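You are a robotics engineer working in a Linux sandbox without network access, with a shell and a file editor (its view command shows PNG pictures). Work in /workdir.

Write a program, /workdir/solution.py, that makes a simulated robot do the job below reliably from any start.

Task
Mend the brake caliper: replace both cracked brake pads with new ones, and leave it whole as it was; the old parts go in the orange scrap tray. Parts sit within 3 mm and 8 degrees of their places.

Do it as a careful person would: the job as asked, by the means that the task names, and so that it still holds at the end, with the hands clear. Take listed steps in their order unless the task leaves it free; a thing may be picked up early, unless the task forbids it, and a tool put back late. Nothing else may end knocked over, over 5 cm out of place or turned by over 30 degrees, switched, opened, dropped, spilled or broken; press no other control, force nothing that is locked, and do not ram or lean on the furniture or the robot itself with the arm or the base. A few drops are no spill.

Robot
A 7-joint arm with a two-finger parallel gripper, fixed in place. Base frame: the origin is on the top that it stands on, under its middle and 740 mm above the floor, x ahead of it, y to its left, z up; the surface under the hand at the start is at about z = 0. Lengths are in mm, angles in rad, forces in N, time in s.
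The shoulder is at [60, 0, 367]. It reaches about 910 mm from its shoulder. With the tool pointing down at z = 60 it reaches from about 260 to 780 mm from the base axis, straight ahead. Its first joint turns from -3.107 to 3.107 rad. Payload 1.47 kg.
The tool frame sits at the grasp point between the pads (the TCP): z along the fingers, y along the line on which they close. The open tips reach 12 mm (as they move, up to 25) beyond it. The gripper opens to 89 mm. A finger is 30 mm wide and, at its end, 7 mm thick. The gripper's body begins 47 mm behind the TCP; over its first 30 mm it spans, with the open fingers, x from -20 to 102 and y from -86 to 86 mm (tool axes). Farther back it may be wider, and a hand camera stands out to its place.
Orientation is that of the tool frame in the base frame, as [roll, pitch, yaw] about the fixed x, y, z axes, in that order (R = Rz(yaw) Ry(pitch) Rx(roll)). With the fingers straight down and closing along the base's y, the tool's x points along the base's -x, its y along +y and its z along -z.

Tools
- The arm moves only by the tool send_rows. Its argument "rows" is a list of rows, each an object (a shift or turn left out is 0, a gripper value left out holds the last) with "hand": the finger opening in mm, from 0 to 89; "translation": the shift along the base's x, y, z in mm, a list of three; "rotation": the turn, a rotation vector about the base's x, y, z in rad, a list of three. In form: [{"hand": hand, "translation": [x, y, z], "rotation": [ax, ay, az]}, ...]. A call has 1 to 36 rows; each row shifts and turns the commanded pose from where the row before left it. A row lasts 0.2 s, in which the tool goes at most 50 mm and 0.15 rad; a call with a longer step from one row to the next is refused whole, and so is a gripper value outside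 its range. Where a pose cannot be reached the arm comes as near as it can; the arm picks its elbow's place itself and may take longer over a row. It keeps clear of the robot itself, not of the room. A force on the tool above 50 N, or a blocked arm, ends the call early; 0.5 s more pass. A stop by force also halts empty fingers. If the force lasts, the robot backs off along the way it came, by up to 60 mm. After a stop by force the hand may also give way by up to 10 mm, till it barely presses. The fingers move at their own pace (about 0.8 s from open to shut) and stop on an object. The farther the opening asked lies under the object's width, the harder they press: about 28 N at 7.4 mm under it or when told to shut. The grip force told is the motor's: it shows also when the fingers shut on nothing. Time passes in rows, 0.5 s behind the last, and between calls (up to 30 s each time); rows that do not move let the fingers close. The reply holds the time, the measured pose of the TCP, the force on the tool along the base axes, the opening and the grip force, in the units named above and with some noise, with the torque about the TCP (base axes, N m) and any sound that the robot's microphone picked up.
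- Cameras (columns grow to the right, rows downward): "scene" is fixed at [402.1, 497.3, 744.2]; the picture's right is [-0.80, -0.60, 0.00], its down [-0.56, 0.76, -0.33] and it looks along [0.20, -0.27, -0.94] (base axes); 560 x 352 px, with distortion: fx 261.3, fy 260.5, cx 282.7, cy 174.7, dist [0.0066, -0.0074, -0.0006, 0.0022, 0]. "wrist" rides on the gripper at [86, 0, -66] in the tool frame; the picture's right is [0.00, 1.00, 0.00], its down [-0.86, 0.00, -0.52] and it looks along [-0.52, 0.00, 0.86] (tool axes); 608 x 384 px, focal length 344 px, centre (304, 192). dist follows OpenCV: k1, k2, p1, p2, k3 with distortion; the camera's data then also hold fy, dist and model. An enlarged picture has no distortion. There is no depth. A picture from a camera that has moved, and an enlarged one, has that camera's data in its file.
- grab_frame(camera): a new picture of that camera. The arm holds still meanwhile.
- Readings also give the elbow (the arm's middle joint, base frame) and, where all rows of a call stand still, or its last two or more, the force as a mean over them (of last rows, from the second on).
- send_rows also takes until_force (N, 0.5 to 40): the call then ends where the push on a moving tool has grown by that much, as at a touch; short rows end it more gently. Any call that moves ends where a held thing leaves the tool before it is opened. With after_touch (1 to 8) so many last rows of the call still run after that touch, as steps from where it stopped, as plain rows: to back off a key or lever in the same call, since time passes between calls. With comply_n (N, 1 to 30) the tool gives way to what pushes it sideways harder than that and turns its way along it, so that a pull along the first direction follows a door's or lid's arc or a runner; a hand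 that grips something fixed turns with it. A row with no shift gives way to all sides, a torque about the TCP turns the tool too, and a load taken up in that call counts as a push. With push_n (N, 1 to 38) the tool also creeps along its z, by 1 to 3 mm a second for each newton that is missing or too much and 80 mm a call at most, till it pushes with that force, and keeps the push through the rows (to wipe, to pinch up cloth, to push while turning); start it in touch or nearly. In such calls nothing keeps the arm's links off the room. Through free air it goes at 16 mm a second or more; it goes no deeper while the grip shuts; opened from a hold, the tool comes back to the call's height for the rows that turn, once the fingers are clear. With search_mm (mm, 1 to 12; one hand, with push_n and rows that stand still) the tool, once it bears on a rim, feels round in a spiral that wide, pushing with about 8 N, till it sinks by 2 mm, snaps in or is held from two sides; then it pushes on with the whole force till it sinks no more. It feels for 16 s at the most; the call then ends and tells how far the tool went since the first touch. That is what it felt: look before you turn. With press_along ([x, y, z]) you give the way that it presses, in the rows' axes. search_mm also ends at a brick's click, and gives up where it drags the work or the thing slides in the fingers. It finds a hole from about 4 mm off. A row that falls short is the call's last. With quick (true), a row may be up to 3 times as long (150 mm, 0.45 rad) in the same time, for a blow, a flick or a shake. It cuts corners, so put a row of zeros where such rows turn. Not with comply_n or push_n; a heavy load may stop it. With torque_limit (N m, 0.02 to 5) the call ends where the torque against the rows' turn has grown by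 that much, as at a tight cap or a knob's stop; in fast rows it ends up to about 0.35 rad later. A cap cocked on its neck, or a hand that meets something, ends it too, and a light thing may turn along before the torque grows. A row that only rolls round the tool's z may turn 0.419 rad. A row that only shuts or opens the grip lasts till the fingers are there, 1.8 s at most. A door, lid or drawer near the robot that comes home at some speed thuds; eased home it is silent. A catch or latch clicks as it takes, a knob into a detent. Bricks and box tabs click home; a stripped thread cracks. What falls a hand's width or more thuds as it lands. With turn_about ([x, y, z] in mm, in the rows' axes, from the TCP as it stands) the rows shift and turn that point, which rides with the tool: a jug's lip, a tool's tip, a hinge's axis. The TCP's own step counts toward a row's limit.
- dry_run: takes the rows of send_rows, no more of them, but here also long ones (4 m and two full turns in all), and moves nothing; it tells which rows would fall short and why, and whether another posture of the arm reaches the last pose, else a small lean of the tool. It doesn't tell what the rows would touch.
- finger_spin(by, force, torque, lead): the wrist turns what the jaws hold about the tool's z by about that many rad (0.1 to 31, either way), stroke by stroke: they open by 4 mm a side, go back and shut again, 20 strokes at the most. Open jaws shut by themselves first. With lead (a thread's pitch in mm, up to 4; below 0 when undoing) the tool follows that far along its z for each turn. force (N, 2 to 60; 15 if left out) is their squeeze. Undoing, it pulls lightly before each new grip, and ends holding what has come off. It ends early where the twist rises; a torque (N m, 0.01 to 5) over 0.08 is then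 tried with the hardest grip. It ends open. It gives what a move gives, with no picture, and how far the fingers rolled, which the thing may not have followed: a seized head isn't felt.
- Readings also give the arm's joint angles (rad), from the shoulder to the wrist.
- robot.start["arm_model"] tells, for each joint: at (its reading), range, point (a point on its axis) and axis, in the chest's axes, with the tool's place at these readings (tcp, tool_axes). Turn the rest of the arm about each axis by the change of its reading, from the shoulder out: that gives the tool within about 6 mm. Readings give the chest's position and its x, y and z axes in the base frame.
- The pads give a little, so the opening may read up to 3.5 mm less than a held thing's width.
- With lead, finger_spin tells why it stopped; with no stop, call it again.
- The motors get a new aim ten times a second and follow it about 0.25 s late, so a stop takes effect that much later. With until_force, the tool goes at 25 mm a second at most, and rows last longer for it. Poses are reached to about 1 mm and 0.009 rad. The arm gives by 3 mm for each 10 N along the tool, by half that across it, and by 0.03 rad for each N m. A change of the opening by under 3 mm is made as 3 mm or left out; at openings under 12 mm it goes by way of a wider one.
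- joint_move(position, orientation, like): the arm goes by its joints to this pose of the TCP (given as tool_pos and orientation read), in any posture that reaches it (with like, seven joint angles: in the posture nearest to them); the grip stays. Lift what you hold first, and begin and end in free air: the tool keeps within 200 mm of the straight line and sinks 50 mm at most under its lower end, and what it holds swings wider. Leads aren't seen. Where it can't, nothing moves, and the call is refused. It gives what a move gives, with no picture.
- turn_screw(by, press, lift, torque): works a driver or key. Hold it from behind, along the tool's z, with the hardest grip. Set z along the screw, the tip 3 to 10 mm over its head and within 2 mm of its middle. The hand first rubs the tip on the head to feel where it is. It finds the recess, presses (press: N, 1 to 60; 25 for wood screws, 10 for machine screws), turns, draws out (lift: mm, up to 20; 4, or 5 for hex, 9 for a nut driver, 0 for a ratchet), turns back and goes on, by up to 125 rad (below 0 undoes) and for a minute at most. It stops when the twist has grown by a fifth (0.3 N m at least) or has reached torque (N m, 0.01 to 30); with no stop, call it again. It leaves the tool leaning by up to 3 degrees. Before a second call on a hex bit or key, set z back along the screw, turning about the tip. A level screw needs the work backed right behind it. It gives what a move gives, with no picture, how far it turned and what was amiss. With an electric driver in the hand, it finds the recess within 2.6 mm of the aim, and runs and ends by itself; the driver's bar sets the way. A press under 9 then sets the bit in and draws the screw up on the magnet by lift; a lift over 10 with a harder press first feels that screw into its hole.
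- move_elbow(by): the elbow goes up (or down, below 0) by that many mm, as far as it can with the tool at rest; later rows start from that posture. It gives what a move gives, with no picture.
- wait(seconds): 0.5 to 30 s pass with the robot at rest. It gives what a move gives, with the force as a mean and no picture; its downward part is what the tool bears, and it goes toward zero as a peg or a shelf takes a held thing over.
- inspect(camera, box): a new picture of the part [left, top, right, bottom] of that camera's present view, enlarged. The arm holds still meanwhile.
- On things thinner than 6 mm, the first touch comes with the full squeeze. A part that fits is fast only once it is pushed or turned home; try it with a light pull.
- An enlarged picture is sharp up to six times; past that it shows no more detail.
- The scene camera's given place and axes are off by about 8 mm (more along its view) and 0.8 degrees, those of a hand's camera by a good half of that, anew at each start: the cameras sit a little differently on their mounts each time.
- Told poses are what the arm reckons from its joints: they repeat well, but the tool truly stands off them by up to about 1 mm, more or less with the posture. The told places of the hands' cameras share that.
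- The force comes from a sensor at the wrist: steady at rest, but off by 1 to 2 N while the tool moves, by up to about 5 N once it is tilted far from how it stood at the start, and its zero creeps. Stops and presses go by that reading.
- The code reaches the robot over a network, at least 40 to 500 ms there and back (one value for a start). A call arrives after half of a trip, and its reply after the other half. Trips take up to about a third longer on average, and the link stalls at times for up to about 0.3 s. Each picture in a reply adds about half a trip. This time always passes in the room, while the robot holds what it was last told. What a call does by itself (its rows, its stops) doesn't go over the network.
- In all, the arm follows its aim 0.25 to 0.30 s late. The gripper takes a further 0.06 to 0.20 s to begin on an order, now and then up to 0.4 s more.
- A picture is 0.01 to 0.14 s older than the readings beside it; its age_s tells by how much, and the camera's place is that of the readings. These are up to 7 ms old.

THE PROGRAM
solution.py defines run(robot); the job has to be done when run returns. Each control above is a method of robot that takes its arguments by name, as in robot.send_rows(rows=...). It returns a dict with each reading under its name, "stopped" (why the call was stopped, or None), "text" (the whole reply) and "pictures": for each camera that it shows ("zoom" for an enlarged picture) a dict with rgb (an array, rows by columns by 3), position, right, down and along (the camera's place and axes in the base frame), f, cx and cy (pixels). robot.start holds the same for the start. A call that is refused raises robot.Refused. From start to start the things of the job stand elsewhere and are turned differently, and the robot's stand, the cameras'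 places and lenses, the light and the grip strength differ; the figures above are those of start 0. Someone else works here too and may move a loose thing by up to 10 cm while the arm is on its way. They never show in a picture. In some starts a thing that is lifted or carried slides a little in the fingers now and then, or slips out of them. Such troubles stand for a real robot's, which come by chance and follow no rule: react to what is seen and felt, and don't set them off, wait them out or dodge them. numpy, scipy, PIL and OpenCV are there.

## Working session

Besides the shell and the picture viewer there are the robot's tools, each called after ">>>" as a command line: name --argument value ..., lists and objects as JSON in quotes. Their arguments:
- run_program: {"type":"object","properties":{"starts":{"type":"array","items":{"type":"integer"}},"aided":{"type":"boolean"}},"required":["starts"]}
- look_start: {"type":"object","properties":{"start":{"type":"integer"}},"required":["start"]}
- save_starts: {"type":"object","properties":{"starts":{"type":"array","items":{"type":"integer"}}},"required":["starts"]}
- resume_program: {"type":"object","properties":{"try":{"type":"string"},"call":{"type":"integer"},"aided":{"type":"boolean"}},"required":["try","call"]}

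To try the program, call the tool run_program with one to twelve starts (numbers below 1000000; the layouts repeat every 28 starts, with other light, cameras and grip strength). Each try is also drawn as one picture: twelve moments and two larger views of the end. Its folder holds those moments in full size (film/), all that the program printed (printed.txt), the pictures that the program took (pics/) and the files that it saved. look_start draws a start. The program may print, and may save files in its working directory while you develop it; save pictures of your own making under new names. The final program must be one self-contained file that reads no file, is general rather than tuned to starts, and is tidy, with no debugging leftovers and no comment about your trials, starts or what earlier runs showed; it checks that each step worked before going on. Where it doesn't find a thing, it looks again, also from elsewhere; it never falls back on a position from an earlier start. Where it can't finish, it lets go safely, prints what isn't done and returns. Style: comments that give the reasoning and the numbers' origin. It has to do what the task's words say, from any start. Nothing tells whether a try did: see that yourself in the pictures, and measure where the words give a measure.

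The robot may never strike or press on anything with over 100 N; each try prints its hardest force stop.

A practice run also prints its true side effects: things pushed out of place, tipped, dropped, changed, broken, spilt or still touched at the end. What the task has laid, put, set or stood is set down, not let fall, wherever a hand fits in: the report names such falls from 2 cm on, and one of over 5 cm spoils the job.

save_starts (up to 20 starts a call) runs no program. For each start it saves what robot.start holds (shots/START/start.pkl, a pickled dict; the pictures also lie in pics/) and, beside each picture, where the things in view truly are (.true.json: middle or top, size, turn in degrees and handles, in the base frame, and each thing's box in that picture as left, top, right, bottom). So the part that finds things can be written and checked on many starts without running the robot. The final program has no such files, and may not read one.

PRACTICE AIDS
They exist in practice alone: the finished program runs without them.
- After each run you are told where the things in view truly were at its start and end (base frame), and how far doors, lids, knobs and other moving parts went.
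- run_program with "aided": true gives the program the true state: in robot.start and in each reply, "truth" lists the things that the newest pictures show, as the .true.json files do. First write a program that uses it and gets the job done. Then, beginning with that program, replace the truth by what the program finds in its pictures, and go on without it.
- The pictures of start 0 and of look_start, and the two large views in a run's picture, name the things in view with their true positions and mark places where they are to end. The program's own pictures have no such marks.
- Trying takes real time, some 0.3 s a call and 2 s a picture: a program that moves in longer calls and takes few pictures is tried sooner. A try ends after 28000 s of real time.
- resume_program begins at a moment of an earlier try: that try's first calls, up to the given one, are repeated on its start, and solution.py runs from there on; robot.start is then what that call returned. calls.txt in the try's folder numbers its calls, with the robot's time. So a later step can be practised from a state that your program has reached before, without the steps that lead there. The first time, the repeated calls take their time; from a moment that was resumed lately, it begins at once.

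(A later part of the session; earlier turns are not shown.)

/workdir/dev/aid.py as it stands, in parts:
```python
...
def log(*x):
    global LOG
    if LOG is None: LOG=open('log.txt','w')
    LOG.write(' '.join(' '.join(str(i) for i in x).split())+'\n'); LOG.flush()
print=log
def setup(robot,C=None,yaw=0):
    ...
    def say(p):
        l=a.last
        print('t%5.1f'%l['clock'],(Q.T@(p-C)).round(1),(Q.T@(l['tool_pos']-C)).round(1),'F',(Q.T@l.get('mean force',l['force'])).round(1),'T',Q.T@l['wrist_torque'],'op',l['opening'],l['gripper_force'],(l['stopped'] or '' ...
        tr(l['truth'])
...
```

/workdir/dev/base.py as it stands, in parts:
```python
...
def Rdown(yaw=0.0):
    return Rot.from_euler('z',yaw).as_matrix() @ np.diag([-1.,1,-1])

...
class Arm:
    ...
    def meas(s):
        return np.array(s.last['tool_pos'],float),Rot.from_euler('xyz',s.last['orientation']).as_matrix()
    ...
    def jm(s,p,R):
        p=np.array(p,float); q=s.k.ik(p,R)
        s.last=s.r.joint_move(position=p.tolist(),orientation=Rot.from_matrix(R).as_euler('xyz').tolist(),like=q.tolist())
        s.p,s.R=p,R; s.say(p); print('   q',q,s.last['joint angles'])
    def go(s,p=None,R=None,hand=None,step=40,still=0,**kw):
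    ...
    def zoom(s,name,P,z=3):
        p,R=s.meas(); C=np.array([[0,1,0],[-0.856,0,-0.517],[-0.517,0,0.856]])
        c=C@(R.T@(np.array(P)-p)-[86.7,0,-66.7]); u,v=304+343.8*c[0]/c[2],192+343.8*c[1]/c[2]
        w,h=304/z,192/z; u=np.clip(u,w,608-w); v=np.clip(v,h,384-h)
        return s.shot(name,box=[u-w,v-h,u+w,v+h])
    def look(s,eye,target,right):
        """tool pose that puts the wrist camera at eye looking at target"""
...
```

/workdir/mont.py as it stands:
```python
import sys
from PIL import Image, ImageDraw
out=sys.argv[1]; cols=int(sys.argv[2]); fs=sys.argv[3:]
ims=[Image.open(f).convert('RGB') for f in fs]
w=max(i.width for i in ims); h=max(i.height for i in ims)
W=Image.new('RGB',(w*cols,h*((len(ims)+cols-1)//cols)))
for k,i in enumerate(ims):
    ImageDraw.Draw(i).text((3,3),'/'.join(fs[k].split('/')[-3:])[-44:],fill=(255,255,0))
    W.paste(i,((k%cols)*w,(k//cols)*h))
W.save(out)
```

```bash
cd /workdir; python3 - <<'E'
s=open('dev/aid.py').read()
s=s.replace("'truth', 'pictures','mean force')}","'truth', 'pictures','mean force') and not k.startswith('stopped')}")
open('dev/aid.py','w').write(s)
E
cat > dev/e6.py <<'E'
def run(robot):
    a,W,yaw,shot,Q,C=setup(robot); h=np.pi/2
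    R0=Rdown(yaw-h); X=Q[:,0]
    tilt=lambda d: Rot.from_rotvec(X*np.radians(d)).as_matrix()
    def settle(p,R=R0):
        a.go(p,R,still=1)
        for i in range(3):
            m,M=a.meas(); e=p-m; E=R@M.T
            print('  err',e.round(2),Rot.from_matrix(E).as_rotvec()*1000)
            if np.linalg.norm(e)<0.35: break
            a.go(a.p+e*.8,still=1)
    def about(p,c,d): return c+tilt(d)@(p-c),tilt(d)@R0
    a.jm(W(0,-10,330),R0); shot('all')
    a.go(W(0,-48,135),hand=30)
    a.go(W(0,-48,106),step=10,until_force=5); settle(W(0,-48,106))
    a.go(hand=0,still=2)
    a.go(a.p-Q[:,1]*47,step=5,still=1,until_force=4); settle(W(0,-95,106))
    park=about(W(0,-95,106),W(0,-22,90),4)
    a.go(*park,still=2)
    a.go(hand=26,still=1)
    a.go(W(0,-95,160),R0)
    for s in (-1,1):
        a.jm(W(0,14*s,200),R0)
        a.go(W(0,14*s,150),hand=38)
        a.go(W(0,14*s,110),step=10,until_force=5); settle(W(0,14*s,110))
        a.go(hand=0,still=2)
        a.go(a.p+[0,0,50],step=8,until_force=8)
        a.go(W(0,14*s,205),still=2); a.zoom(f'old{s}',W(0,10*s,165),1.5); a.shot('x','scene')
        a.jm(W(185,-20,205),R0); a.go(still=2)
        yb=55 if s<0 else 17
        p,R=about(W(185,yb+4*s,14+72),W(185,yb,14),60)
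        a.go(p+[0,0,50],R,still=2); print(a.last['joint angles'],a.last['elbow'])
        a.go(p+[0,0,15]); a.go(p-[0,0,15],step=3,until_force=3)
        a.go(hand=38,still=1)
        a.go(a.p+[0,0,60]); a.go(W(185,-20,205),R0)
    for s in (-1,1):
        a.jm(W(-185,35*s,200),R0); shot(f'rack{s}')
        a.go(W(-185,35*s,125),hand=40)
        a.go(W(-185,35*s,84),step=10,until_force=5)
        a.go(hand=0,still=2)
        a.go(a.p+[0,0,30],step=8)
        a.go(W(-185,35*s,205),still=2)
        a.jm(W(0,14*s,205),R0); a.go(still=2); shot(f'new{s}')
        p,R=about(W(0,14*s,110),W(0,10*s,110),-2*s)
        a.go(p+[0,0,64],R,step=4,until_force=5); settle(p+[0,0,64],R)
        a.go(a.p-[0,0,67],step=4,until_force=5)
        a.go(hand=38,still=1)
        a.go(W(0,14*s,200),R0)
    a.jm(W(0,-95,200),R0)
    a.go(park[0]+[0,0,30],park[1],hand=30)
    a.go(park[0],step=10,until_force=5); settle(*park)
    a.go(hand=0,still=2)
    settle(W(0,-95,106)); a.go(still=2)
    a.go(a.p+Q[:,1]*50,step=4,until_force=8)
    a.go(hand=26,still=1)
    a.go(W(0,-10,330)); shot('end')
E
cat dev/base.py dev/aid.py dev/e6.py > solution.py
```

```text
(no output)
```

>>> run_program --starts '[23,15,2,3]' --aided true

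```text
start 23: the program ran to its end; ended at 167 s after 98 calls; force stops 0; side effects: none; picture: runs/009_start23/film.png
truly, at the start (base frame, mm): new brake pad middle [238.0, 47.0, 52.0], turned -45.0 degrees; new brake pad middle [278.0, 88.0, 52.0], turned 135.0 degrees; pad pin middle [383.0, -69.0, 90.0], turned -45.0 degrees; cracked brake pad middle [384.0, -69.0, 78.0], turned -45.0 degrees; cracked brake pad middle [394.0, -58.0, 78.0], turned 135.0 degrees; scrap top [520.0, -194.0, 8.0], turned -45.0 degrees; orange scrap tray middle [520.0, -194.0, 17.0], turned -45.0 degrees; brake caliper middle [389.0, -63.0, 51.0], turned -45.0 degrees; adjuster nut middle [506.0, -455.0, 13.0], turned -45.0 degrees; grey job tray middle [389.0, -63.0, 6.0], turned -45.0 degrees; inner release ramp middle [568.0, -430.0, 12.0], turned 110.0 degrees
truly, at the end (base frame, mm): new brake pad middle [384.0, -69.0, 78.0], turned -45.0 degrees; new brake pad middle [394.0, -58.0, 78.0], turned 135.0 degrees; pad pin middle [383.0, -69.0, 90.0], turned -45.0 degrees; cracked brake pad middle [535.0, -180.0, 13.0], turned -45.0 degrees; cracked brake pad middle [508.0, -207.0, 17.0], turned 135.0 degrees; scrap top [520.0, -194.0, 8.0], turned -45.0 degrees; brake caliper middle [389.0, -63.0, 51.0], turned -45.0 degrees; grey job tray middle [389.0, -63.0, 6.0], turned -45.0 degrees; pad rack middle [258.0, 67.0, 16.0], turned -45.0 degrees; orange scrap tray middle [520.0, -194.0, 17.0], turned -45.0 degrees; leaflet middle [681.0, 54.0, 133.0], turned -29.0 degrees

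start 15: the program ran to its end; ended at 169 s after 96 calls; force stops 0; side effects: none; picture: runs/009_start15/film.png
truly, at the start (base frame, mm): new brake pad middle [185.0, 151.0, 52.0], turned 0.0 degrees; new brake pad middle [185.0, 209.0, 52.0], turned 180.0 degrees; pad pin middle [370.0, 172.0, 90.0], turned 0.0 degrees; cracked brake pad middle [370.0, 173.0, 78.0], turned 0.0 degrees; cracked brake pad middle [370.0, 187.0, 78.0], turned 180.0 degrees; scrap top [555.0, 180.0, 8.0], turned 0.0 degrees
truly, at the end (base frame, mm): new brake pad middle [370.0, 173.0, 78.0], turned 0.0 degrees; new brake pad middle [370.0, 187.0, 78.0], turned 180.0 degrees; pad pin middle [370.0, 172.0, 90.0], turned 0.0 degrees; cracked brake pad middle [555.0, 198.0, 13.0], turned -1.0 degrees; cracked brake pad middle [556.0, 157.0, 17.0], turned -180.0 degrees; scrap top [555.0, 180.0, 8.0], turned 0.0 degrees; brake caliper middle [370.0, 180.0, 51.0], turned 0.0 degrees; grey job tray middle [370.0, 180.0, 6.0], turned 0.0 degrees; leaflet middle [445.0, 407.0, 133.0], turned 1.0 degrees; pad rack middle [185.0, 180.0, 16.0], turned 0.0 degrees; orange scrap tray middle [555.0, 180.0, 17.0], turned 0.0 degrees

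start 2: the program ran to its end; ended at 187 s after 102 calls; force stops 0; side effects: none; picture: runs/009_start2/film.png
truly, at the start (base frame, mm): new brake pad middle [185.0, 201.0, 52.0], turned 0.0 degrees; new brake pad middle [185.0, 259.0, 52.0], turned 180.0 degrees; pad pin middle [370.0, 222.0, 90.0], turned 0.0 degrees; cracked brake pad middle [370.0, 223.0, 78.0], turned 0.0 degrees; cracked brake pad middle [370.0, 237.0, 78.0], turned 180.0 degrees; scrap top [555.0, 230.0, 8.0], turned 0.0 degrees; leaflet middle [434.0, 495.0, 133.0], turned 2.0 degrees; brake caliper middle [370.0, 230.0, 51.0], turned 0.0 degrees; grey job tray middle [370.0, 230.0, 6.0], turned 0.0 degrees; pad rack middle [185.0, 230.0, 16.0], turned 0.0 degrees; orange scrap tray middle [555.0, 230.0, 17.0], turned 0.0 degrees
truly, at the end (base frame, mm): new brake pad middle [370.0, 223.0, 78.0], turned 0.0 degrees; new brake pad middle [370.0, 237.0, 78.0], turned -180.0 degrees; pad pin middle [370.0, 222.0, 90.0], turned 0.0 degrees; cracked brake pad middle [554.0, 247.0, 13.0], turned -1.0 degrees; cracked brake pad middle [555.0, 206.0, 17.0], turned 180.0 degrees; scrap top [555.0, 230.0, 8.0], turned 0.0 degrees; brake caliper middle [370.0, 230.0, 51.0], turned 0.0 degrees; grey job tray middle [370.0, 230.0, 6.0], turned 0.0 degrees; pad rack middle [185.0, 230.0, 16.0], turned 0.0 degrees; orange scrap tray middle [555.0, 230.0, 17.0], turned 0.0 degrees; leaflet middle [434.0, 495.0, 133.0], turned 2.0 degrees

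start 3: the program ran to its end; ended at 178 s after 102 calls; force stops 0; side effects: none; picture: runs/009_start3/film.png
truly, at the start (base frame, mm): new brake pad middle [235.0, 201.0, 52.0], turned 0.0 degrees; new brake pad middle [235.0, 259.0, 52.0], turned 180.0 degrees; pad pin middle [420.0, 222.0, 90.0], turned 0.0 degrees; cracked brake pad middle [420.0, 223.0, 78.0], turned 0.0 degrees; cracked brake pad middle [420.0, 237.0, 78.0], turned 180.0 degrees; scrap top [605.0, 230.0, 8.0], turned 0.0 degrees; pad rack middle [235.0, 230.0, 16.0], turned 0.0 degrees; brake caliper middle [420.0, 230.0, 51.0], turned 0.0 degrees; yellow cloth middle [8.0, 316.0, 23.0], its own corners [[-89.0, 282.0, 1.0], [9.0, 366.0, 1.0], [121.0, 286.0, 1.0], [87.0, 313.0, 19.0]], 18% lying open; grey job tray middle [420.0, 230.0, 6.0], turned 0.0 degrees; leaflet middle [459.0, 452.0, 133.0], turned -5.0 degrees
truly, at the end (base frame, mm): new brake pad middle [421.0, 223.0, 78.0], turned 0.0 degrees; new brake pad middle [420.0, 237.0, 78.0], turned 180.0 degrees; pad pin middle [420.0, 204.0, 90.0], turned 0.0 degrees; cracked brake pad middle [605.0, 249.0, 13.0], turned 0.0 degrees; cracked brake pad middle [605.0, 205.0, 17.0], turned -180.0 degrees; scrap top [605.0, 230.0, 8.0], turned 0.0 degrees; brake caliper middle [420.0, 230.0, 51.0], turned 0.0 degrees; grey job tray middle [420.0, 230.0, 6.0], turned 0.0 degrees; leaflet middle [459.0, 452.0, 133.0], turned -5.0 degrees; pad rack middle [235.0, 230.0, 16.0], turned 0.0 degrees; orange scrap tray middle [605.0, 230.0, 17.0], turned 0.0 degrees
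```

```bash
cd /workdir/runs; cat 009_start23/log.txt | cut -c1-150 | sed 's/brake pad//'
```

```text
TRUE new  (-185, -29, 52) 0 2
TRUE new  (-186, 29, 52) 180 2
TRUE pad pin (0, -8, 90) 0 90
TRUE cracked  (0, -7, 78) 0 1
TRUE cracked  (0, 7, 78) 180 1
TRUE orange scrap tray (185, 0, 17) 0 0
TRUE brake caliper (0, 0, 51) 0 0
TRUE grey job tray (0, 0, 6) 0 0
t 4.6 [ 0. -10. 330.] [ -0.1 -9.9 330.5] F [-0.1 0.1 0.2] T [-0.01 -0.01 0. ] op 88.8 0.0
TRUE pad rack (-185, 0, 16) 0 0
TRUE leaflet (123, 289, 133) 16 0
q [-0.22 -0.48 0. 2.49 0. 1.14 -1. ] [-0.213, -0.483, 0.0, 2.487, -0.003, 1.136, -0.998]
t 6.8 [ 0. -48. 135.] [ -0.1 -48.5 135. ] F [-0.3 -0. 0.5] T [ 0. -0.04 0. ] op 30.1 0.0
t 8.8 [ 0. -48. 106.] [ -0.4 -48.5 106.1] F [0.2 0.1 0.4] T [-0.01 0.03 0. ] op 30.1 0.0
t 10.0 [ 0. -48. 106.] [ -0.4 -48.6 106.4] F [0.1 0.1 0.4] T [-0.02 0.01 0. ] op 30.1 0.2
err [ 0.66 0.16 -0.4 ] [-1.13 -1.13 0.4 ]
t 11.2 [ 0.3 -47.5 105.7] [ -0.2 -47.7 106.1] F [-0.1 -0. 0.4] T [ 0. -0.03 0. ] op 30.1 0.0
err [-0.04 -0.34 -0.1 ] [-1.13 -1.13 0.4 ]
t 12.4 [ 0.5 -47.8 105.6] [ 0.8 -47.9 105.1] F [-0.1 0.1 0.3] T [-0.03 -0. 0. ] op 30.1 0.0
err [-0.64 0.56 0.9 ] [-1.13 -1.13 0.4 ]
t 13.6 [ -0.2 -47.8 106.3] [ 0.1 -47.4 106.2] F [-0.2 -0.2 0.4] T [ 0.04 -0.02 0. ] op 30.1 0.0
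t 15.4 [ -0.2 -47.8 106.3] [ 0.1 -47.4 106.2] F [-0.2 -0. 0.3] T [-0.02 -0.04 0. ] op 15.7 22.9
t 18.4 [ -0.2 -94.8 106.3] [ -0.1 -94.8 105.9] F [-0.1 0.1 0.2] T [-0.04 0.01 0.01] op 15.7 23.3
TRUE pad pin (0, -56, 90) 0 90
t 19.6 [ 0. -95. 106.] [ 0.1 -94.7 105.9] F [-0.2 0.2 0.1] T [-0.04 -0.01 0. ] op 15.7 23.0
err [-0.28 -0.18 0.1 ] [-1.13 -1.13 0.4 ]
t 21.1 [ -0. -95.9 100.9] [ 0.1 -95.2 101.9] F [-0.9 1.4 2.3] T [ 0.09 -0.01 0.06] op 15.7 22.7
TRUE pad pin (0, -55, 88) 0 93
t 22.5 [ -0. -95.9 100.9] [ 0.3 -95.5 100.9] F [-0.2 0.3 0.6] T [0.03 0. 0.01] op 25.6 0.1
t 23.7 [ 0. -95. 160.] [ 0.4 -95. 160. ] F [-0.6 0.2 0.4] T [-0.02 -0.09 0. ] op 25.6 0.1
t 25.1 [ -0. -14. 200.] [ 0. -13.4 200.2] F [-0.1 -0.3 0. ] T [ 0.04 -0.01 0. ] op 25.6 0.0
q [-0.23 -0.26 -0. 2.72 0. 0.68 -1.01] [-0.232, -0.26, 0.009, 2.719, 0.0, 0.682, -1.011]
t 26.3 [ -0. -14. 150.] [ -0.2 -13.9 149.7] F [-0.1 -0.2 0. ] T [ 0.02 -0.01 0. ] op 37.6 0.0
t 28.7 [ -0. -14. 110.] [ -0.1 -14.1 110.1] F [-0. 0.1 0.6] T [-0.02 -0.01 0. ] op 37.6 0.0
t 29.9 [ -0. -14. 110.] [ -0.1 -14.1 110.3] F [0. 0.1 0.4] T [-0.01 -0. 0. ] op 37.6 0.1
err [ 0.1 0. -0.3] [ 2.54 -0.29 -1.6 ]
t 31.7 [ -0. -14. 110.] [ -0.2 -14.1 110.3] F [0. 0.1 0.5] T [ 0. -0.01 0.01] op 25.9 22.7
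t 34.5 [ -0. -14. 160.] [ 0.6 -13.7 159.9] F [ 0.1 -0.4 -1.2] T [ 0.04 0. -0.01] op 25.9 23.0
TRUE pad pin (0, -55, 88) 0 94
TRUE cracked  (0, -7, 128) 0 1
t 36.1 [ -0. -14. 205.] [ -0.1 -14.5 204.2] F [-0.2 -0.3 -0.8] T [0.01 0.01 0. ] op 25.9 22.8
TRUE cracked  (0, -7, 172) 0 1
t 39.3 [185. -20. 205.] [184.3 -19.7 205.5] F [ 0.1 -0.3 -1.2] T [0.03 0.03 0. ] op 25.9 22.9
TRUE cracked  (184, -13, 173) 0 1
q [-0.44 0.23 -0. 2.12 -0. 0.78 -1.22] [-0.422, 0.232, -0.014, 2.124, 0.002, 0.784, -1.225]
t 41.5 [185. -20. 205.] [184.3 -19.8 205. ] F [-0. -0.3 -1.1] T [0.03 0.01 0. ] op 25.9 23.0
t 44.3 [185. -9.4 96.5] [185.2 -9.8 95.9] F [-0. -0.1 -1.3] T [-0.06 -0.01 0.09] op 25.9 23.1
TRUE cracked  (185, 21, 86) 0 59
[-1.063, 0.698, 0.298, 2.075, 1.204, 0.942, -2.639] [183.9, -191.1, 559.1]
t 45.5 [185. -9.4 61.5] [185. -9.7 60.9] F [-0.3 0.1 -1.4] T [-0.08 -0.02 0.05] op 25.9 23.1
TRUE cracked  (185, 21, 51) 0 59
t 48.0 [185. -9.4 31.5] [185.5 -9.4 41.8] F [-0.1 -0.1 -1.6] T [-0.04 -0.01 0.06] op 25.9 23.0 stopped in row 9: touch
TRUE cracked  (186, 22, 33) 0 65
t 49.6 [185.5 -9.4 41.8] [185.5 -9.6 41.8] F [-0.1 -0.2 -0.7] T [ 0.03 -0.01 0.06] op 37.6 0.0
TRUE cracked  (186, 21, 13) 0 90
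t 50.9 [185.5 -9.4 101.8] [184.5 -9.7 102.2] F [-0.2 -0.2 0. ] T [-0.04 -0.01 0.07] op 37.6 0.0
t 53.4 [185. -20. 205.] [184.3 -20.4 205.8] F [ 0.3 -0.3 0.3] T [0.04 0.05 0. ] op 37.6 0.0
t 55.2 [ 0. 14. 200.] [ -0.3 14.3 200. ] F [ 0.4 -0.1 -0.1] T [0.02 0.08 0. ] op 37.6 0.0
q [-0.16 -0.21 -0. 2.67 -0. 0.68 -0.94] [-0.166, -0.208, 0.01, 2.672, -0.002, 0.674, -0.939]
t 56.4 [ 0. 14. 150.] [ 0.4 14.2 150.1] F [-0.1 -0.2 -0.1] T [ 0.02 -0.01 0.01] op 37.6 0.1
t 58.8 [ 0. 14. 110.] [ 0.1 13.9 110.2] F [ 0.5 -0.1 0.6] T [-0. 0.07 0. ] op 37.6 0.1
t 60.0 [ 0. 14. 110.] [ -0. 13.9 110.5] F [ 0.2 -0.2 0.4] T [0.02 0.02 0. ] op 37.6 0.1
err [ 0.1 0.1 -0.5] [3.96 3.95 0.4 ]
t 61.2 [ 0. 14.1 109.6] [ -0. 13.9 109.4] F [ 0.4 -0.3 0.1] T [0.02 0.08 0. ] op 37.6 0.1
err [0.1 0.1 0.6] [3.96 3.95 0.4 ]
t 62.4 [ 0. 14.2 110.1] [ -0.1 13.9 110.4] F [ 0.1 -0.1 0.1] T [0.01 0.04 0. ] op 37.6 0.1
err [ 0.1 -0. -0.4] [3.96 3.95 0.4 ]
t 63.6 [ 0.1 14.3 109.8] [ -0.1 13.9 110.4] F [ 0.3 -0.1 0. ] T [0.02 0.05 0. ] op 37.6 0.1
t 65.4 [ 0.1 14.3 109.8] [ 0.2 14.9 110.4] F [0.1 0. 0.3] T [0.01 0.04 0. ] op 25.9 22.6
TRUE new  (-185, 28, 52) 180 2
t 68.2 [ 0.1 14.3 159.8] [ -0. 14.1 159.6] F [ 0.2 -0.2 -1.2] T [0.04 0.05 0. ] op 25.9 22.7
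TRUE cracked  (0, 7, 127) 180 2
t 69.8 [ 0. 14. 205.] [ -0.1 14.1 205. ] F [-0. -0.1 -0.9] T [-0. 0.04 0. ] op 25.9 23.3
TRUE cracked  (0, 7, 173) 180 2
t 73.0 [185. -20. 205.] [184.2 -19.7 205.5] F [ 0.2 0.1 -1.3] T [-0.02 0.04 -0.01] op 25.9 22.9
TRUE cracked  (184, -27, 173) 180 2
q [-0.44 0.23 -0. 2.12 -0. 0.78 -1.22] [-0.422, 0.23, -0.014, 2.128, 0.005, 0.78, -1.227]
t 75.2 [185. -20. 205.] [185. -20.1 204.9] F [ 0.3 -0.1 -1.3] T [0.01 0.04 0. ] op 25.9 23.0
TRUE cracked  (185, -28, 172) 180 2
t 78.0 [185. -43.4 103.5] [184.9 -43.9 103.3] F [ 0.3 0.1 -1.4] T [-0.04 0.02 0.12] op 25.9 22.5
TRUE cracked  (185, -20, 81) 180 62
[-1.087, 0.672, 0.237, 2.075, 1.159, 1.016, -2.635] [173.9, -191.0, 565.0]
t 79.0 [185. -43.4 68.5] [185.3 -43.9 68.7] F [ 0.5 -0.2 -1.4] T [-0.05 0.02 0.12] op 25.9 23.2
TRUE cracked  (185, -20, 46) 180 62
t 81.8 [185. -43.4 38.5] [185.4 -43.7 39.2] F [ 0.4 -0.9 0.7] T [0.09 0.04 0.13] op 25.9 23.3
TRUE cracked  (185, -17, 21) 180 84
TRUE orange scrap tray (185, 0, 16) 0 0
t 83.2 [185. -43.4 38.5] [185.1 -43.8 38.4] F [ 0.2 -0.1 -0.1] T [0.03 0.01 0.11] op 37.6 0.1
TRUE cracked  (186, -17, 17) 180 90
TRUE orange scrap tray (185, 0, 17) 0 0
t 84.5 [185. -43.4 98.5] [184.9 -43.3 98.8] F [ 0.2 -0.2 -0.4] T [0.02 0.02 0.1 ] op 37.6 0.1
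t 86.9 [185. -20. 205.] [185. -19.9 204.9] F [-0.1 -0.3 -0.5] T [ 0.03 0. -0.01] op 37.6 0.1
t 89.5 [-185. -35. 200.] [-185.3 -34.8 200.1] F [ 0.3 -0.1 0.2] T [0.01 0.05 0. ] op 37.6 0.0
q [ 0.24 -1.07 0. 3.17 0. 1.04 -0.54] [0.499, -1.112, -0.384, 3.161, -0.387, 1.091, -0.276]
t 91.8 [-185. -35. 125.] [-185.2 -35.3 124.6] F [ 0.5 -0.4 0.2] T [0.04 0.08 0. ] op 40.3 0.1
t 94.3 [-185. -35. 84.] [-184.4 -35.9 83.7] F [ 0.7 -0.3 0. ] T [0.02 0.12 0.01] op 40.3 0.0
t 96.1 [-185. -35. 84.] [-185. -35.8 84. ] F [0.2 0.1 0.1] T [0.03 0.1 0.01] op 25.9 23.0
TRUE pad pin (0, -56, 88) 0 94
t 97.7 [-185. -35. 114.] [-185.1 -35.4 114.6] F [ 0.4 0.1 -1.5] T [-0.04 0.06 0. ] op 25.9 22.4
TRUE new  (-185, -29, 83) 0 2
t 99.5 [-185. -35. 205.] [-185.5 -35.7 205.8] F [ 0.2 -0.5 -0.7] T [-0. 0.11 0. ] op 25.9 23.3
TRUE new  (-185, -29, 174) 0 2
t102.0 [ -0. -14. 205.] [ 0.2 -14.2 205.1] F [ 0.4 0. -1.4] T [-0.02 0.08 0. ] op 25.9 22.5
TRUE new  (0, -7, 173) 0 3
q [-0.23 -0.27 -0. 2.71 0. 0.7 -1.01] [-0.218, -0.272, -0.007, 2.712, -0.01, 0.705, -1.002]
t103.4 [ -0. -14. 205.] [ -0.1 -14.4 205.3] F [ 0.5 0. -1.1] T [-0.01 0.08 -0.01] op 25.9 22.8
t106.2 [ -0. -14. 173.9] [ -0.4 -14.1 173.9] F [ 0.3 -0.1 -1.5] T [-0.01 0.05 0. ] op 25.9 22.8
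TRUE new  (-1, -6, 142) 0 0
t107.4 [ -0. -14. 173.9] [ -0.2 -14.1 174.1] F [ 0.4 -0.2 -1.6] T [0.04 0.08 0. ] op 25.9 22.5
err [ 0.2 -0.1 -0.24] [0.22 0.35 2.41]
t111.9 [ -0. -14. 106.9] [ 0.5 -14.6 109.6] F [ 0.4 -1.1 0.1] T [0.05 0.06 0.05] op 25.9 23.4 stopped in row 17: touch
TRUE new  (0, -7, 78) 0 2
t113.3 [ 0.5 -14.6 109.6] [ 0.5 -14.6 109.6] F [ 0.6 -0.2 -0.2] T [0.03 0.06 0.01] op 37.6 0.1
t114.7 [ -0. -14. 200.] [ -1.4 -13.7 200.6] F [ 0.6 -0.6 0.1] T [ 0.06 0.08 -0.01] op 37.6 0.1
t116.4 [-185. 35. 200.] [-185.4 34.5 200.5] F [0.9 0.1 0. ] T [-0.01 0.14 0. ] op 37.6 0.0
q [ 0.39 -0.64 0. 2.99 0. 0.79 -0.39] [0.391, -0.644, 0.003, 2.995, -0.002, 0.789, -0.393]
t118.0 [-185. 35. 125.] [-184.9 34.7 125.1] F [ 0.7 -0.3 -0.4] T [ 0.03 0.11 -0.01] op 40.3 0.0
t120.5 [-185. 35. 84.] [-184.9 34.9 83.9] F [ 0.6 -0.1 -0.3] T [0.01 0.08 0. ] op 40.3 0.2
t122.3 [-185. 35. 84.] [-185. 34.8 84. ] F [ 0.6 0.1 -0.2] T [-0.04 0.03 -0.01] op 25.9 22.8
t123.9 [-185. 35. 114.] [-185. 34.6 114. ] F [ 0.6 -0.1 -1.7] T [0.02 0.09 0. ] op 25.9 23.0
TRUE new  (-185, 28, 82) 180 2
t125.7 [-185. 35. 205.] [-185. 34.4 205.1] F [ 0.4 -0.4 -1. ] T [-0.02 0.04 0. ] op 25.9 22.8
TRUE new  (-185, 28, 173) 180 2
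t128.1 [ 0. 14. 205.] [ -0.7 14.6 204.6] F [ 0.6 0.2 -1.8] T [-0.04 0.11 0. ] op 25.9 22.5
TRUE new  (-1, 8, 173) 180 2
q [-0.16 -0.22 -0. 2.66 0. 0.7 -0.94] [-0.155, -0.218, 0.0, 2.665, 0.002, 0.695, -0.942]
t130.3 [ 0. 14. 205.] [ 0.1 13.9 204.8] F [ 0.5 0.1 -1.5] T [0.02 0.06 0. ] op 25.9 22.9
TRUE new  (0, 8, 173) 180 2
t133.2 [ 0. 14. 173.9] [ -0. 14. 174.1] F [ 0.3 0.1 -1.3] T [-0.02 0.05 0. ] op 25.9 23.2
TRUE new  (0, 7, 142) 180 0
t134.4 [ 0. 14. 173.9] [ 0.1 13.9 173.9] F [ 0.4 0. -1.5] T [-0. 0.06 -0.01] op 25.9 23.3
err [-0. 0.1 -0.04] [ 1.9 0.35 -1.66]
t138.8 [ 0. 14. 106.9] [ 0.2 14.8 109.5] F [ 0.5 0.4 -0.3] T [-0.04 0.03 0. ] op 25.9 22.7 stopped in row 17: touch
TRUE new  (0, 7, 78) 180 1
t140.4 [ 0.2 14.8 109.5] [ -0.2 13.9 109.9] F [ 0.5 0.2 -0.1] T [-0.06 0.08 -0.01] op 37.6 0.0
t142.0 [ 0. 14. 200.] [ -0. 13.2 200.3] F [ 0.3 0. -0.2] T [-0.01 0.06 -0.01] op 37.6 0.0
t143.3 [ 0. -95. 200.] [ -0.2 -95.5 200.3] F [ 0.5 -0.1 -0.2] T [-0. 0.08 0. ] op 37.6 0.1
q [-0.46 -0.4 0. 2.83 0. 0.7 -1.25] [-0.454, -0.393, -0.014, 2.829, -0.003, 0.71, -1.25]
t144.6 [ -0. -95.9 130.9] [ 0.4 -96.3 130.5] F [ 0.2 0.1 -0.2] T [-0.03 0.03 0.01] op 29.6 0.0
t146.6 [ -0. -95.9 100.9] [ -0.3 -95.9 100.5] F [-0.1 -0.1 -0.4] T [-0.01 -0.01 0. ] op 29.6 0.0
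t147.8 [ -0. -95.9 100.9] [ -0.3 -96.2 100.6] F [ 0.1 0.1 -0.3] T [-0.04 -0. 0. ] op 29.6 0.0
err [ 0.36 -0.04 0.27] [ 0.87 -3.11 -1.71]
t149.0 [ 0.2 -95.8 101.1] [ -0.3 -96.2 100.6] F [ 0.3 0. -0.3] T [-0.01 0.04 0.01] op 29.6 0.0
err [ 0.36 -0.04 0.27] [ 0.87 -3.11 -1.71]
t150.2 [ 0.5 -95.6 101.3] [ 0.2 -95. 101.7] F [ 0.4 0.1 -0.4] T [-0.03 0.07 0. ] op 29.6 0.0
err [-0.84 -0.54 -0.83] [ 0.87 -3.11 -1.71]
t151.4 [ 0.3 -96.4 100.6] [ -0. -96. 100.6] F [ 0.1 0. -0.3] T [-0.01 0.02 0. ] op 29.6 0.0
t153.2 [ 0.3 -96.4 100.6] [ -0. -96. 100.5] F [ 0.2 -0.1 -0.3] T [-0.02 0.05 0.02] op 15.7 23.2
t154.5 [ 0. -95. 106.] [ -0.1 -94.5 105.6] F [-0. 0.1 -0.6] T [-0.04 0.01 -0.01] op 15.7 22.6
TRUE pad pin (0, -55, 90) 0 90
err [-0.28 -0.38 0.4 ] [ 1.12 3.95 -0.6 ]
t155.7 [ 0.1 -95.4 106.3] [ -0.2 -94.5 105.6] F [ 0.4 0.2 -0.6] T [-0.04 0.07 -0.01] op 15.7 23.0
err [-0.18 -0.48 0.4 ] [-0.29 2.54 -0.6 ]
t156.9 [ 0.2 -95.7 106.6] [ -0.3 -95.7 106.4] F [ 0.8 0.1 -1.8] T [-0.09 0.06 -0.03] op 15.7 23.0
TRUE pad pin (0, -56, 91) 0 90
err [ 0.72 0.32 -0.4 ] [1.13 1.13 1.4 ]
t158.1 [ 0.5 -95.1 106.3] [ 0.1 -94.7 105.9] F [ 0.6 0. -0.8] T [-0.02 0.11 0. ] op 15.7 22.3
TRUE pad pin (0, -55, 91) 0 90
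t159.5 [ 0.5 -95.1 106.3] [ 0.1 -94.8 105.9] F [ 0.6 0.1 -0.7] T [-0.04 0.11 -0.01] op 15.7 22.8
t162.9 [ 0.5 -45.1 106.3] [ -0.2 -47.7 105.6] F [ 1.8 -6.9 -1. ] T [-0.04 0.08 -0.01] op 15.7 23.3
TRUE pad pin (0, -8, 90) 0 90
t164.7 [ 0.5 -45.1 106.3] [ -0.2 -47.7 105.6] F [ 0.5 -0.4 -0.4] T [ 0.04 0.09 -0.01] op 25.6 0.0
t166.7 [ 0. -10. 330.] [ -0.1 -10.3 330.6] F [ 0.5 0.1 -0.4] T [-0.01 0.08 -0.01] op 25.6 0.1
```

```bash
cd /workdir/runs; tail -14 009_start3/log.txt | cut -c1-150; cd 009_start2; python3 ../../mont.py ../../m.png 3 all.png old-1.png old1.png rack-1.png new-1.png new1.png
```

```text
err [0.2 0.3 0.4] [-2. -5.59 -0.21]
t166.8 [ 0.2 -94.8 106.3] [ -0.2 -95.2 105.6] F [-0.2 -0.1 -1.5] T [-0.12 -0.02 -0.01] op 15.6 27.7
err [0.2 0.2 0.4] [-2. -5.59 -0.21]
t168.1 [ 0.3 -94.6 106.6] [ 0.3 -94.2 105.6] F [-0.3 -0.5 -2. ] T [-0.16 0.01 0.01] op 15.6 27.5
TRUE pad pin (0, -54, 91) 0 90
err [-0.3 -0.8 0.4] [ 0. -5.59 -0.2 ]
t169.4 [ 0.1 -95.2 107. ] [ 0.5 -95.3 106.2] F [ 0.1 0.8 -2.5] T [-0.17 -0.01 -0.01] op 15.6 27.9
TRUE pad pin (0, -55, 91) 0 89
t170.9 [ 0.1 -95.2 107. ] [ 0.4 -95.5 106.2] F [ 0.3 0.5 -2.2] T [-0.13 -0.01 -0.03] op 15.6 27.8
t173.9 [ 0.1 -45.2 107. ] [ 0. -65.7 105.8] F [ 0.1 0. -1.9] T [-0.03 -0.03 -0.02] op 15.6 27.9 stopped in row 11: touch
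TRUE pad pin (0, -26, 90) 0 89
t175.3 [ 0. -65.7 105.8] [ -0.1 -66. 107. ] F [-0.2 0.2 -0.4] T [-0.02 -0.01 -0.01] op 26.0 0.0
TRUE pad pin (0, -26, 90) 0 92
t177.5 [ 0. -10. 330.] [ -0.1 -10.1 331.5] F [ 0.2 0.4 -0.3] T [-0.07 0.03 0.01] op 26.0 0.1
```

View /workdir/m.png

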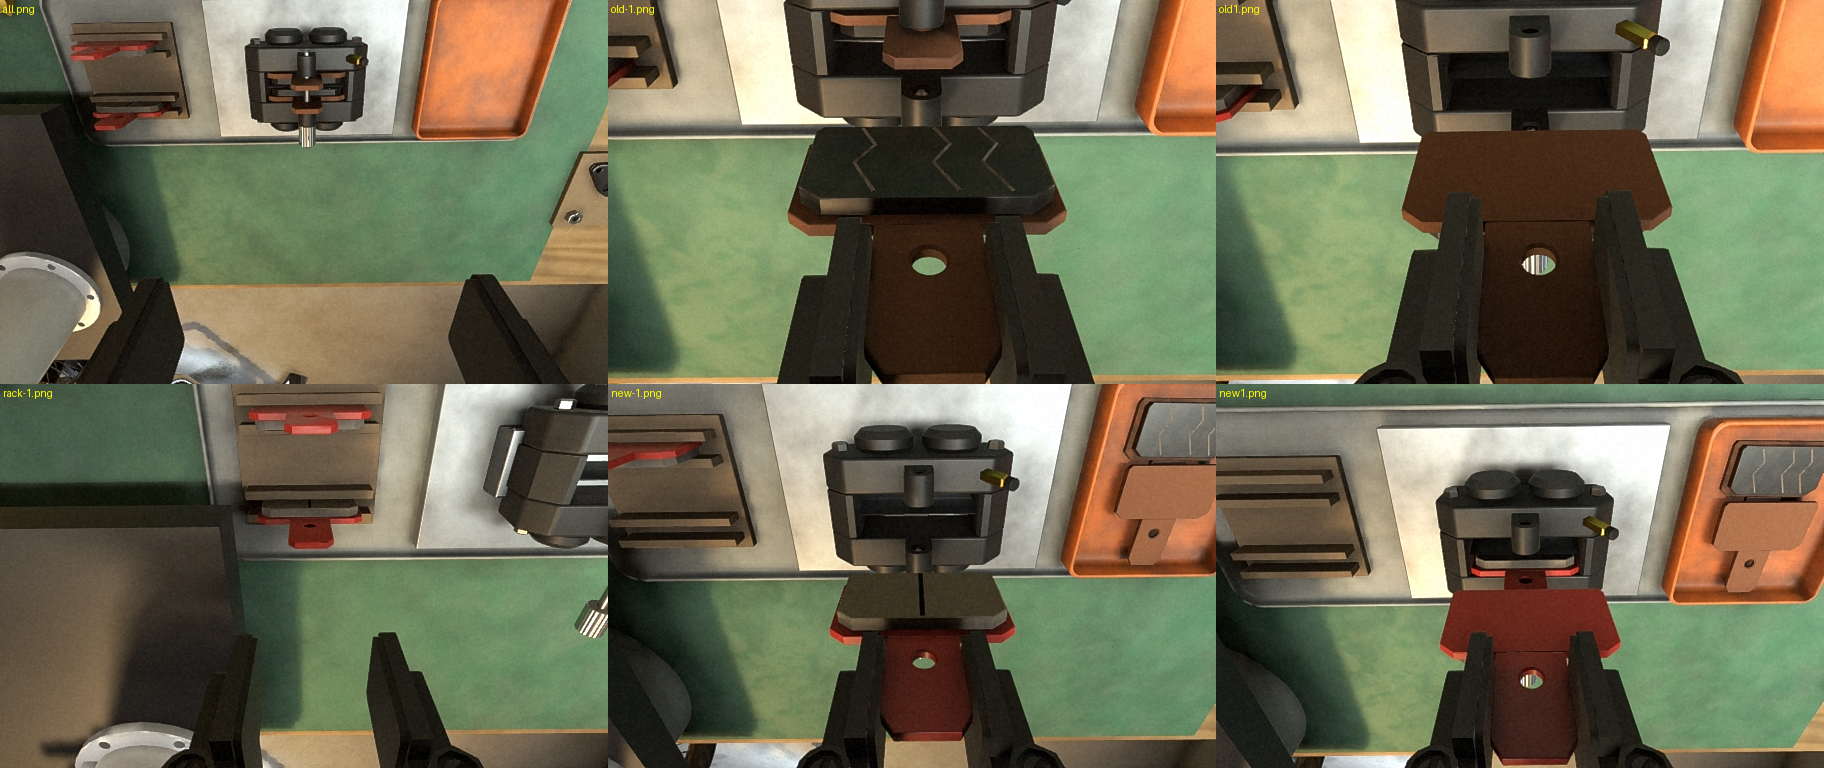

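```bash
cd /workdir; cat > dev/e7.py <<'E'
def run(robot):
    a,W,yaw,shot,Q,C=setup(robot); h=np.pi/2
    pickle.dump((C,yaw),open('kit.pkl','wb'))
    R0=Rdown(yaw-h); X=Q[:,0]
    tilt=lambda d: Rot.from_rotvec(X*np.radians(d)).as_matrix()
    def about(p,c,d): return c+tilt(d)@(p-c),tilt(d)@R0
    b=np.arctan2(C[1],C[0]-60)
    rs=np.random.RandomState(int(a.p[0]*10))
    T=C+np.r_[rs.uniform(-60,60,2),0]
    u=np.array([np.cos(b),np.sin(b),0]); 
    a.jm(*a.look(T+[0,0,520],T,u)); a.go(still=1); shot('survey')
    for k in range(3):
        R=Rdown(yaw-k*h) if k!=1 else Rdown(yaw-2*h)
        if k==2: R=R0
        a.jm(W(0,0,225)+R[:,0]*40,R); a.go(still=1); shot(f'cal{k}'); a.zoom(f'calz{k}',W(0,0,45),1.7)
    a.go(W(0,-20,170),hand=30,still=1); shot('close')
    a.go(W(0,-48,135))
    a.go(W(0,-48,106),step=10,until_force=5)
    a.go(hand=0,still=2)
    a.go(a.p-Q[:,1]*47,step=5,still=1,until_force=4)
    park=about(W(0,-95,106),W(0,-22,90),3.5)
    a.go(*park,still=2)
    a.go(hand=26,still=1)
    a.go(W(0,-95,160),R0)
    for s in (-1,1):
        a.jm(W(0,14*s,200),R0); a.go(hand=38,still=1); shot(f'pre{s}')
        a.go(W(0,14*s,150))
        a.go(W(0,14*s,110),step=10,until_force=5)
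        a.go(hand=0,still=2)
        a.go(a.p+[0,0,50],step=8,until_force=8)
        a.go(W(0,14*s,205),still=2); shot(f'old{s}')
        a.jm(W(185,-20,205),R0); a.go(still=2); shot(f'tray{s}')
        yb=55 if s<0 else 15
        p,R=about(W(185,yb+4*s,14+72),W(185,yb,14),60)
        a.go(p+[0,0,50],R)
        a.go(p+[0,0,15]); a.go(p-[0,0,15],step=3,until_force=3)
        a.go(hand=38,still=1)
        a.go(a.p+[0,0,60]); a.go(W(185,-20,205),R0)
    for s in (-1,1):
        a.jm(W(-185,35*s+35,190),R0); a.go(hand=40,still=1); shot(f'rack{s}')
        a.go(W(-185,35*s,125))
        a.go(W(-185,35*s,84),step=10,until_force=5)
        a.go(hand=0,still=2)
        a.go(a.p+[0,0,30],step=8)
        a.go(W(-185,35*s,205),still=2)
        a.jm(W(0,14*s,205),R0); a.go(still=2); shot(f'new{s}')
        p,R=about(W(0,14*s,110),W(0,10*s,110),-2*s)
        a.go(p+[0,0,64],R,step=4,until_force=5,still=1); shot(f'low{s}')
        a.go(a.p-[0,0,67],step=4,until_force=5)
        a.go(hand=38,still=1)
        a.go(W(0,14*s,200),R0)
    a.jm(W(0,-40,180),R0); a.go(still=1); shot('parked')
    a.go(park[0]+[0,0,30],park[1],hand=30)
    a.go(park[0],step=10,until_force=5)
    a.go(hand=0,still=2)
    a.go(W(0,-95,105.6),R0,still=2)
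    a.go(a.p+Q[:,1]*50,step=4,until_force=8)
    a.go(hand=26,still=1)
    a.go(W(0,-48,170)); a.go(W(0,-20,170),still=1); shot('end')
    a.go(W(0,-130,170)); shot('away')
E
cat dev/base.py dev/aid.py dev/e7.py > solution.py
cat > summ.py <<'E'
import sys,re,glob
for d in sorted(glob.glob('runs/%s_start*'%sys.argv[1]),key=lambda x:int(x.split('start')[1])):
    L=open(d+'/log.txt').read().split('\n'); out=[]
    last={}
    for i,l in enumerate(L):
        if l.startswith('t') and (('stopped' in l and 'touch' not in l) or '{' in l or "['" in l): out.append(l[:260])
        m=re.match(r'TRUE (pad rack|orange scrap tray|brake caliper|grey job tray|leaflet) \((-?\d+), (-?\d+)',l)
        if m:
            p=(int(m[2]),int(m[3]))
            if m[1] in last and max(abs(p[0]-last[m[1]][0]),abs(p[1]-last[m[1]][1]))>1: out.append(f'{i} '+l)
            last[m[1]]=p
    pin=[l for l in L if 'pad pin' in l][-1]
    print(d,pin); [print('    ',o) for o in out]
E
```

```text
(no output)
```

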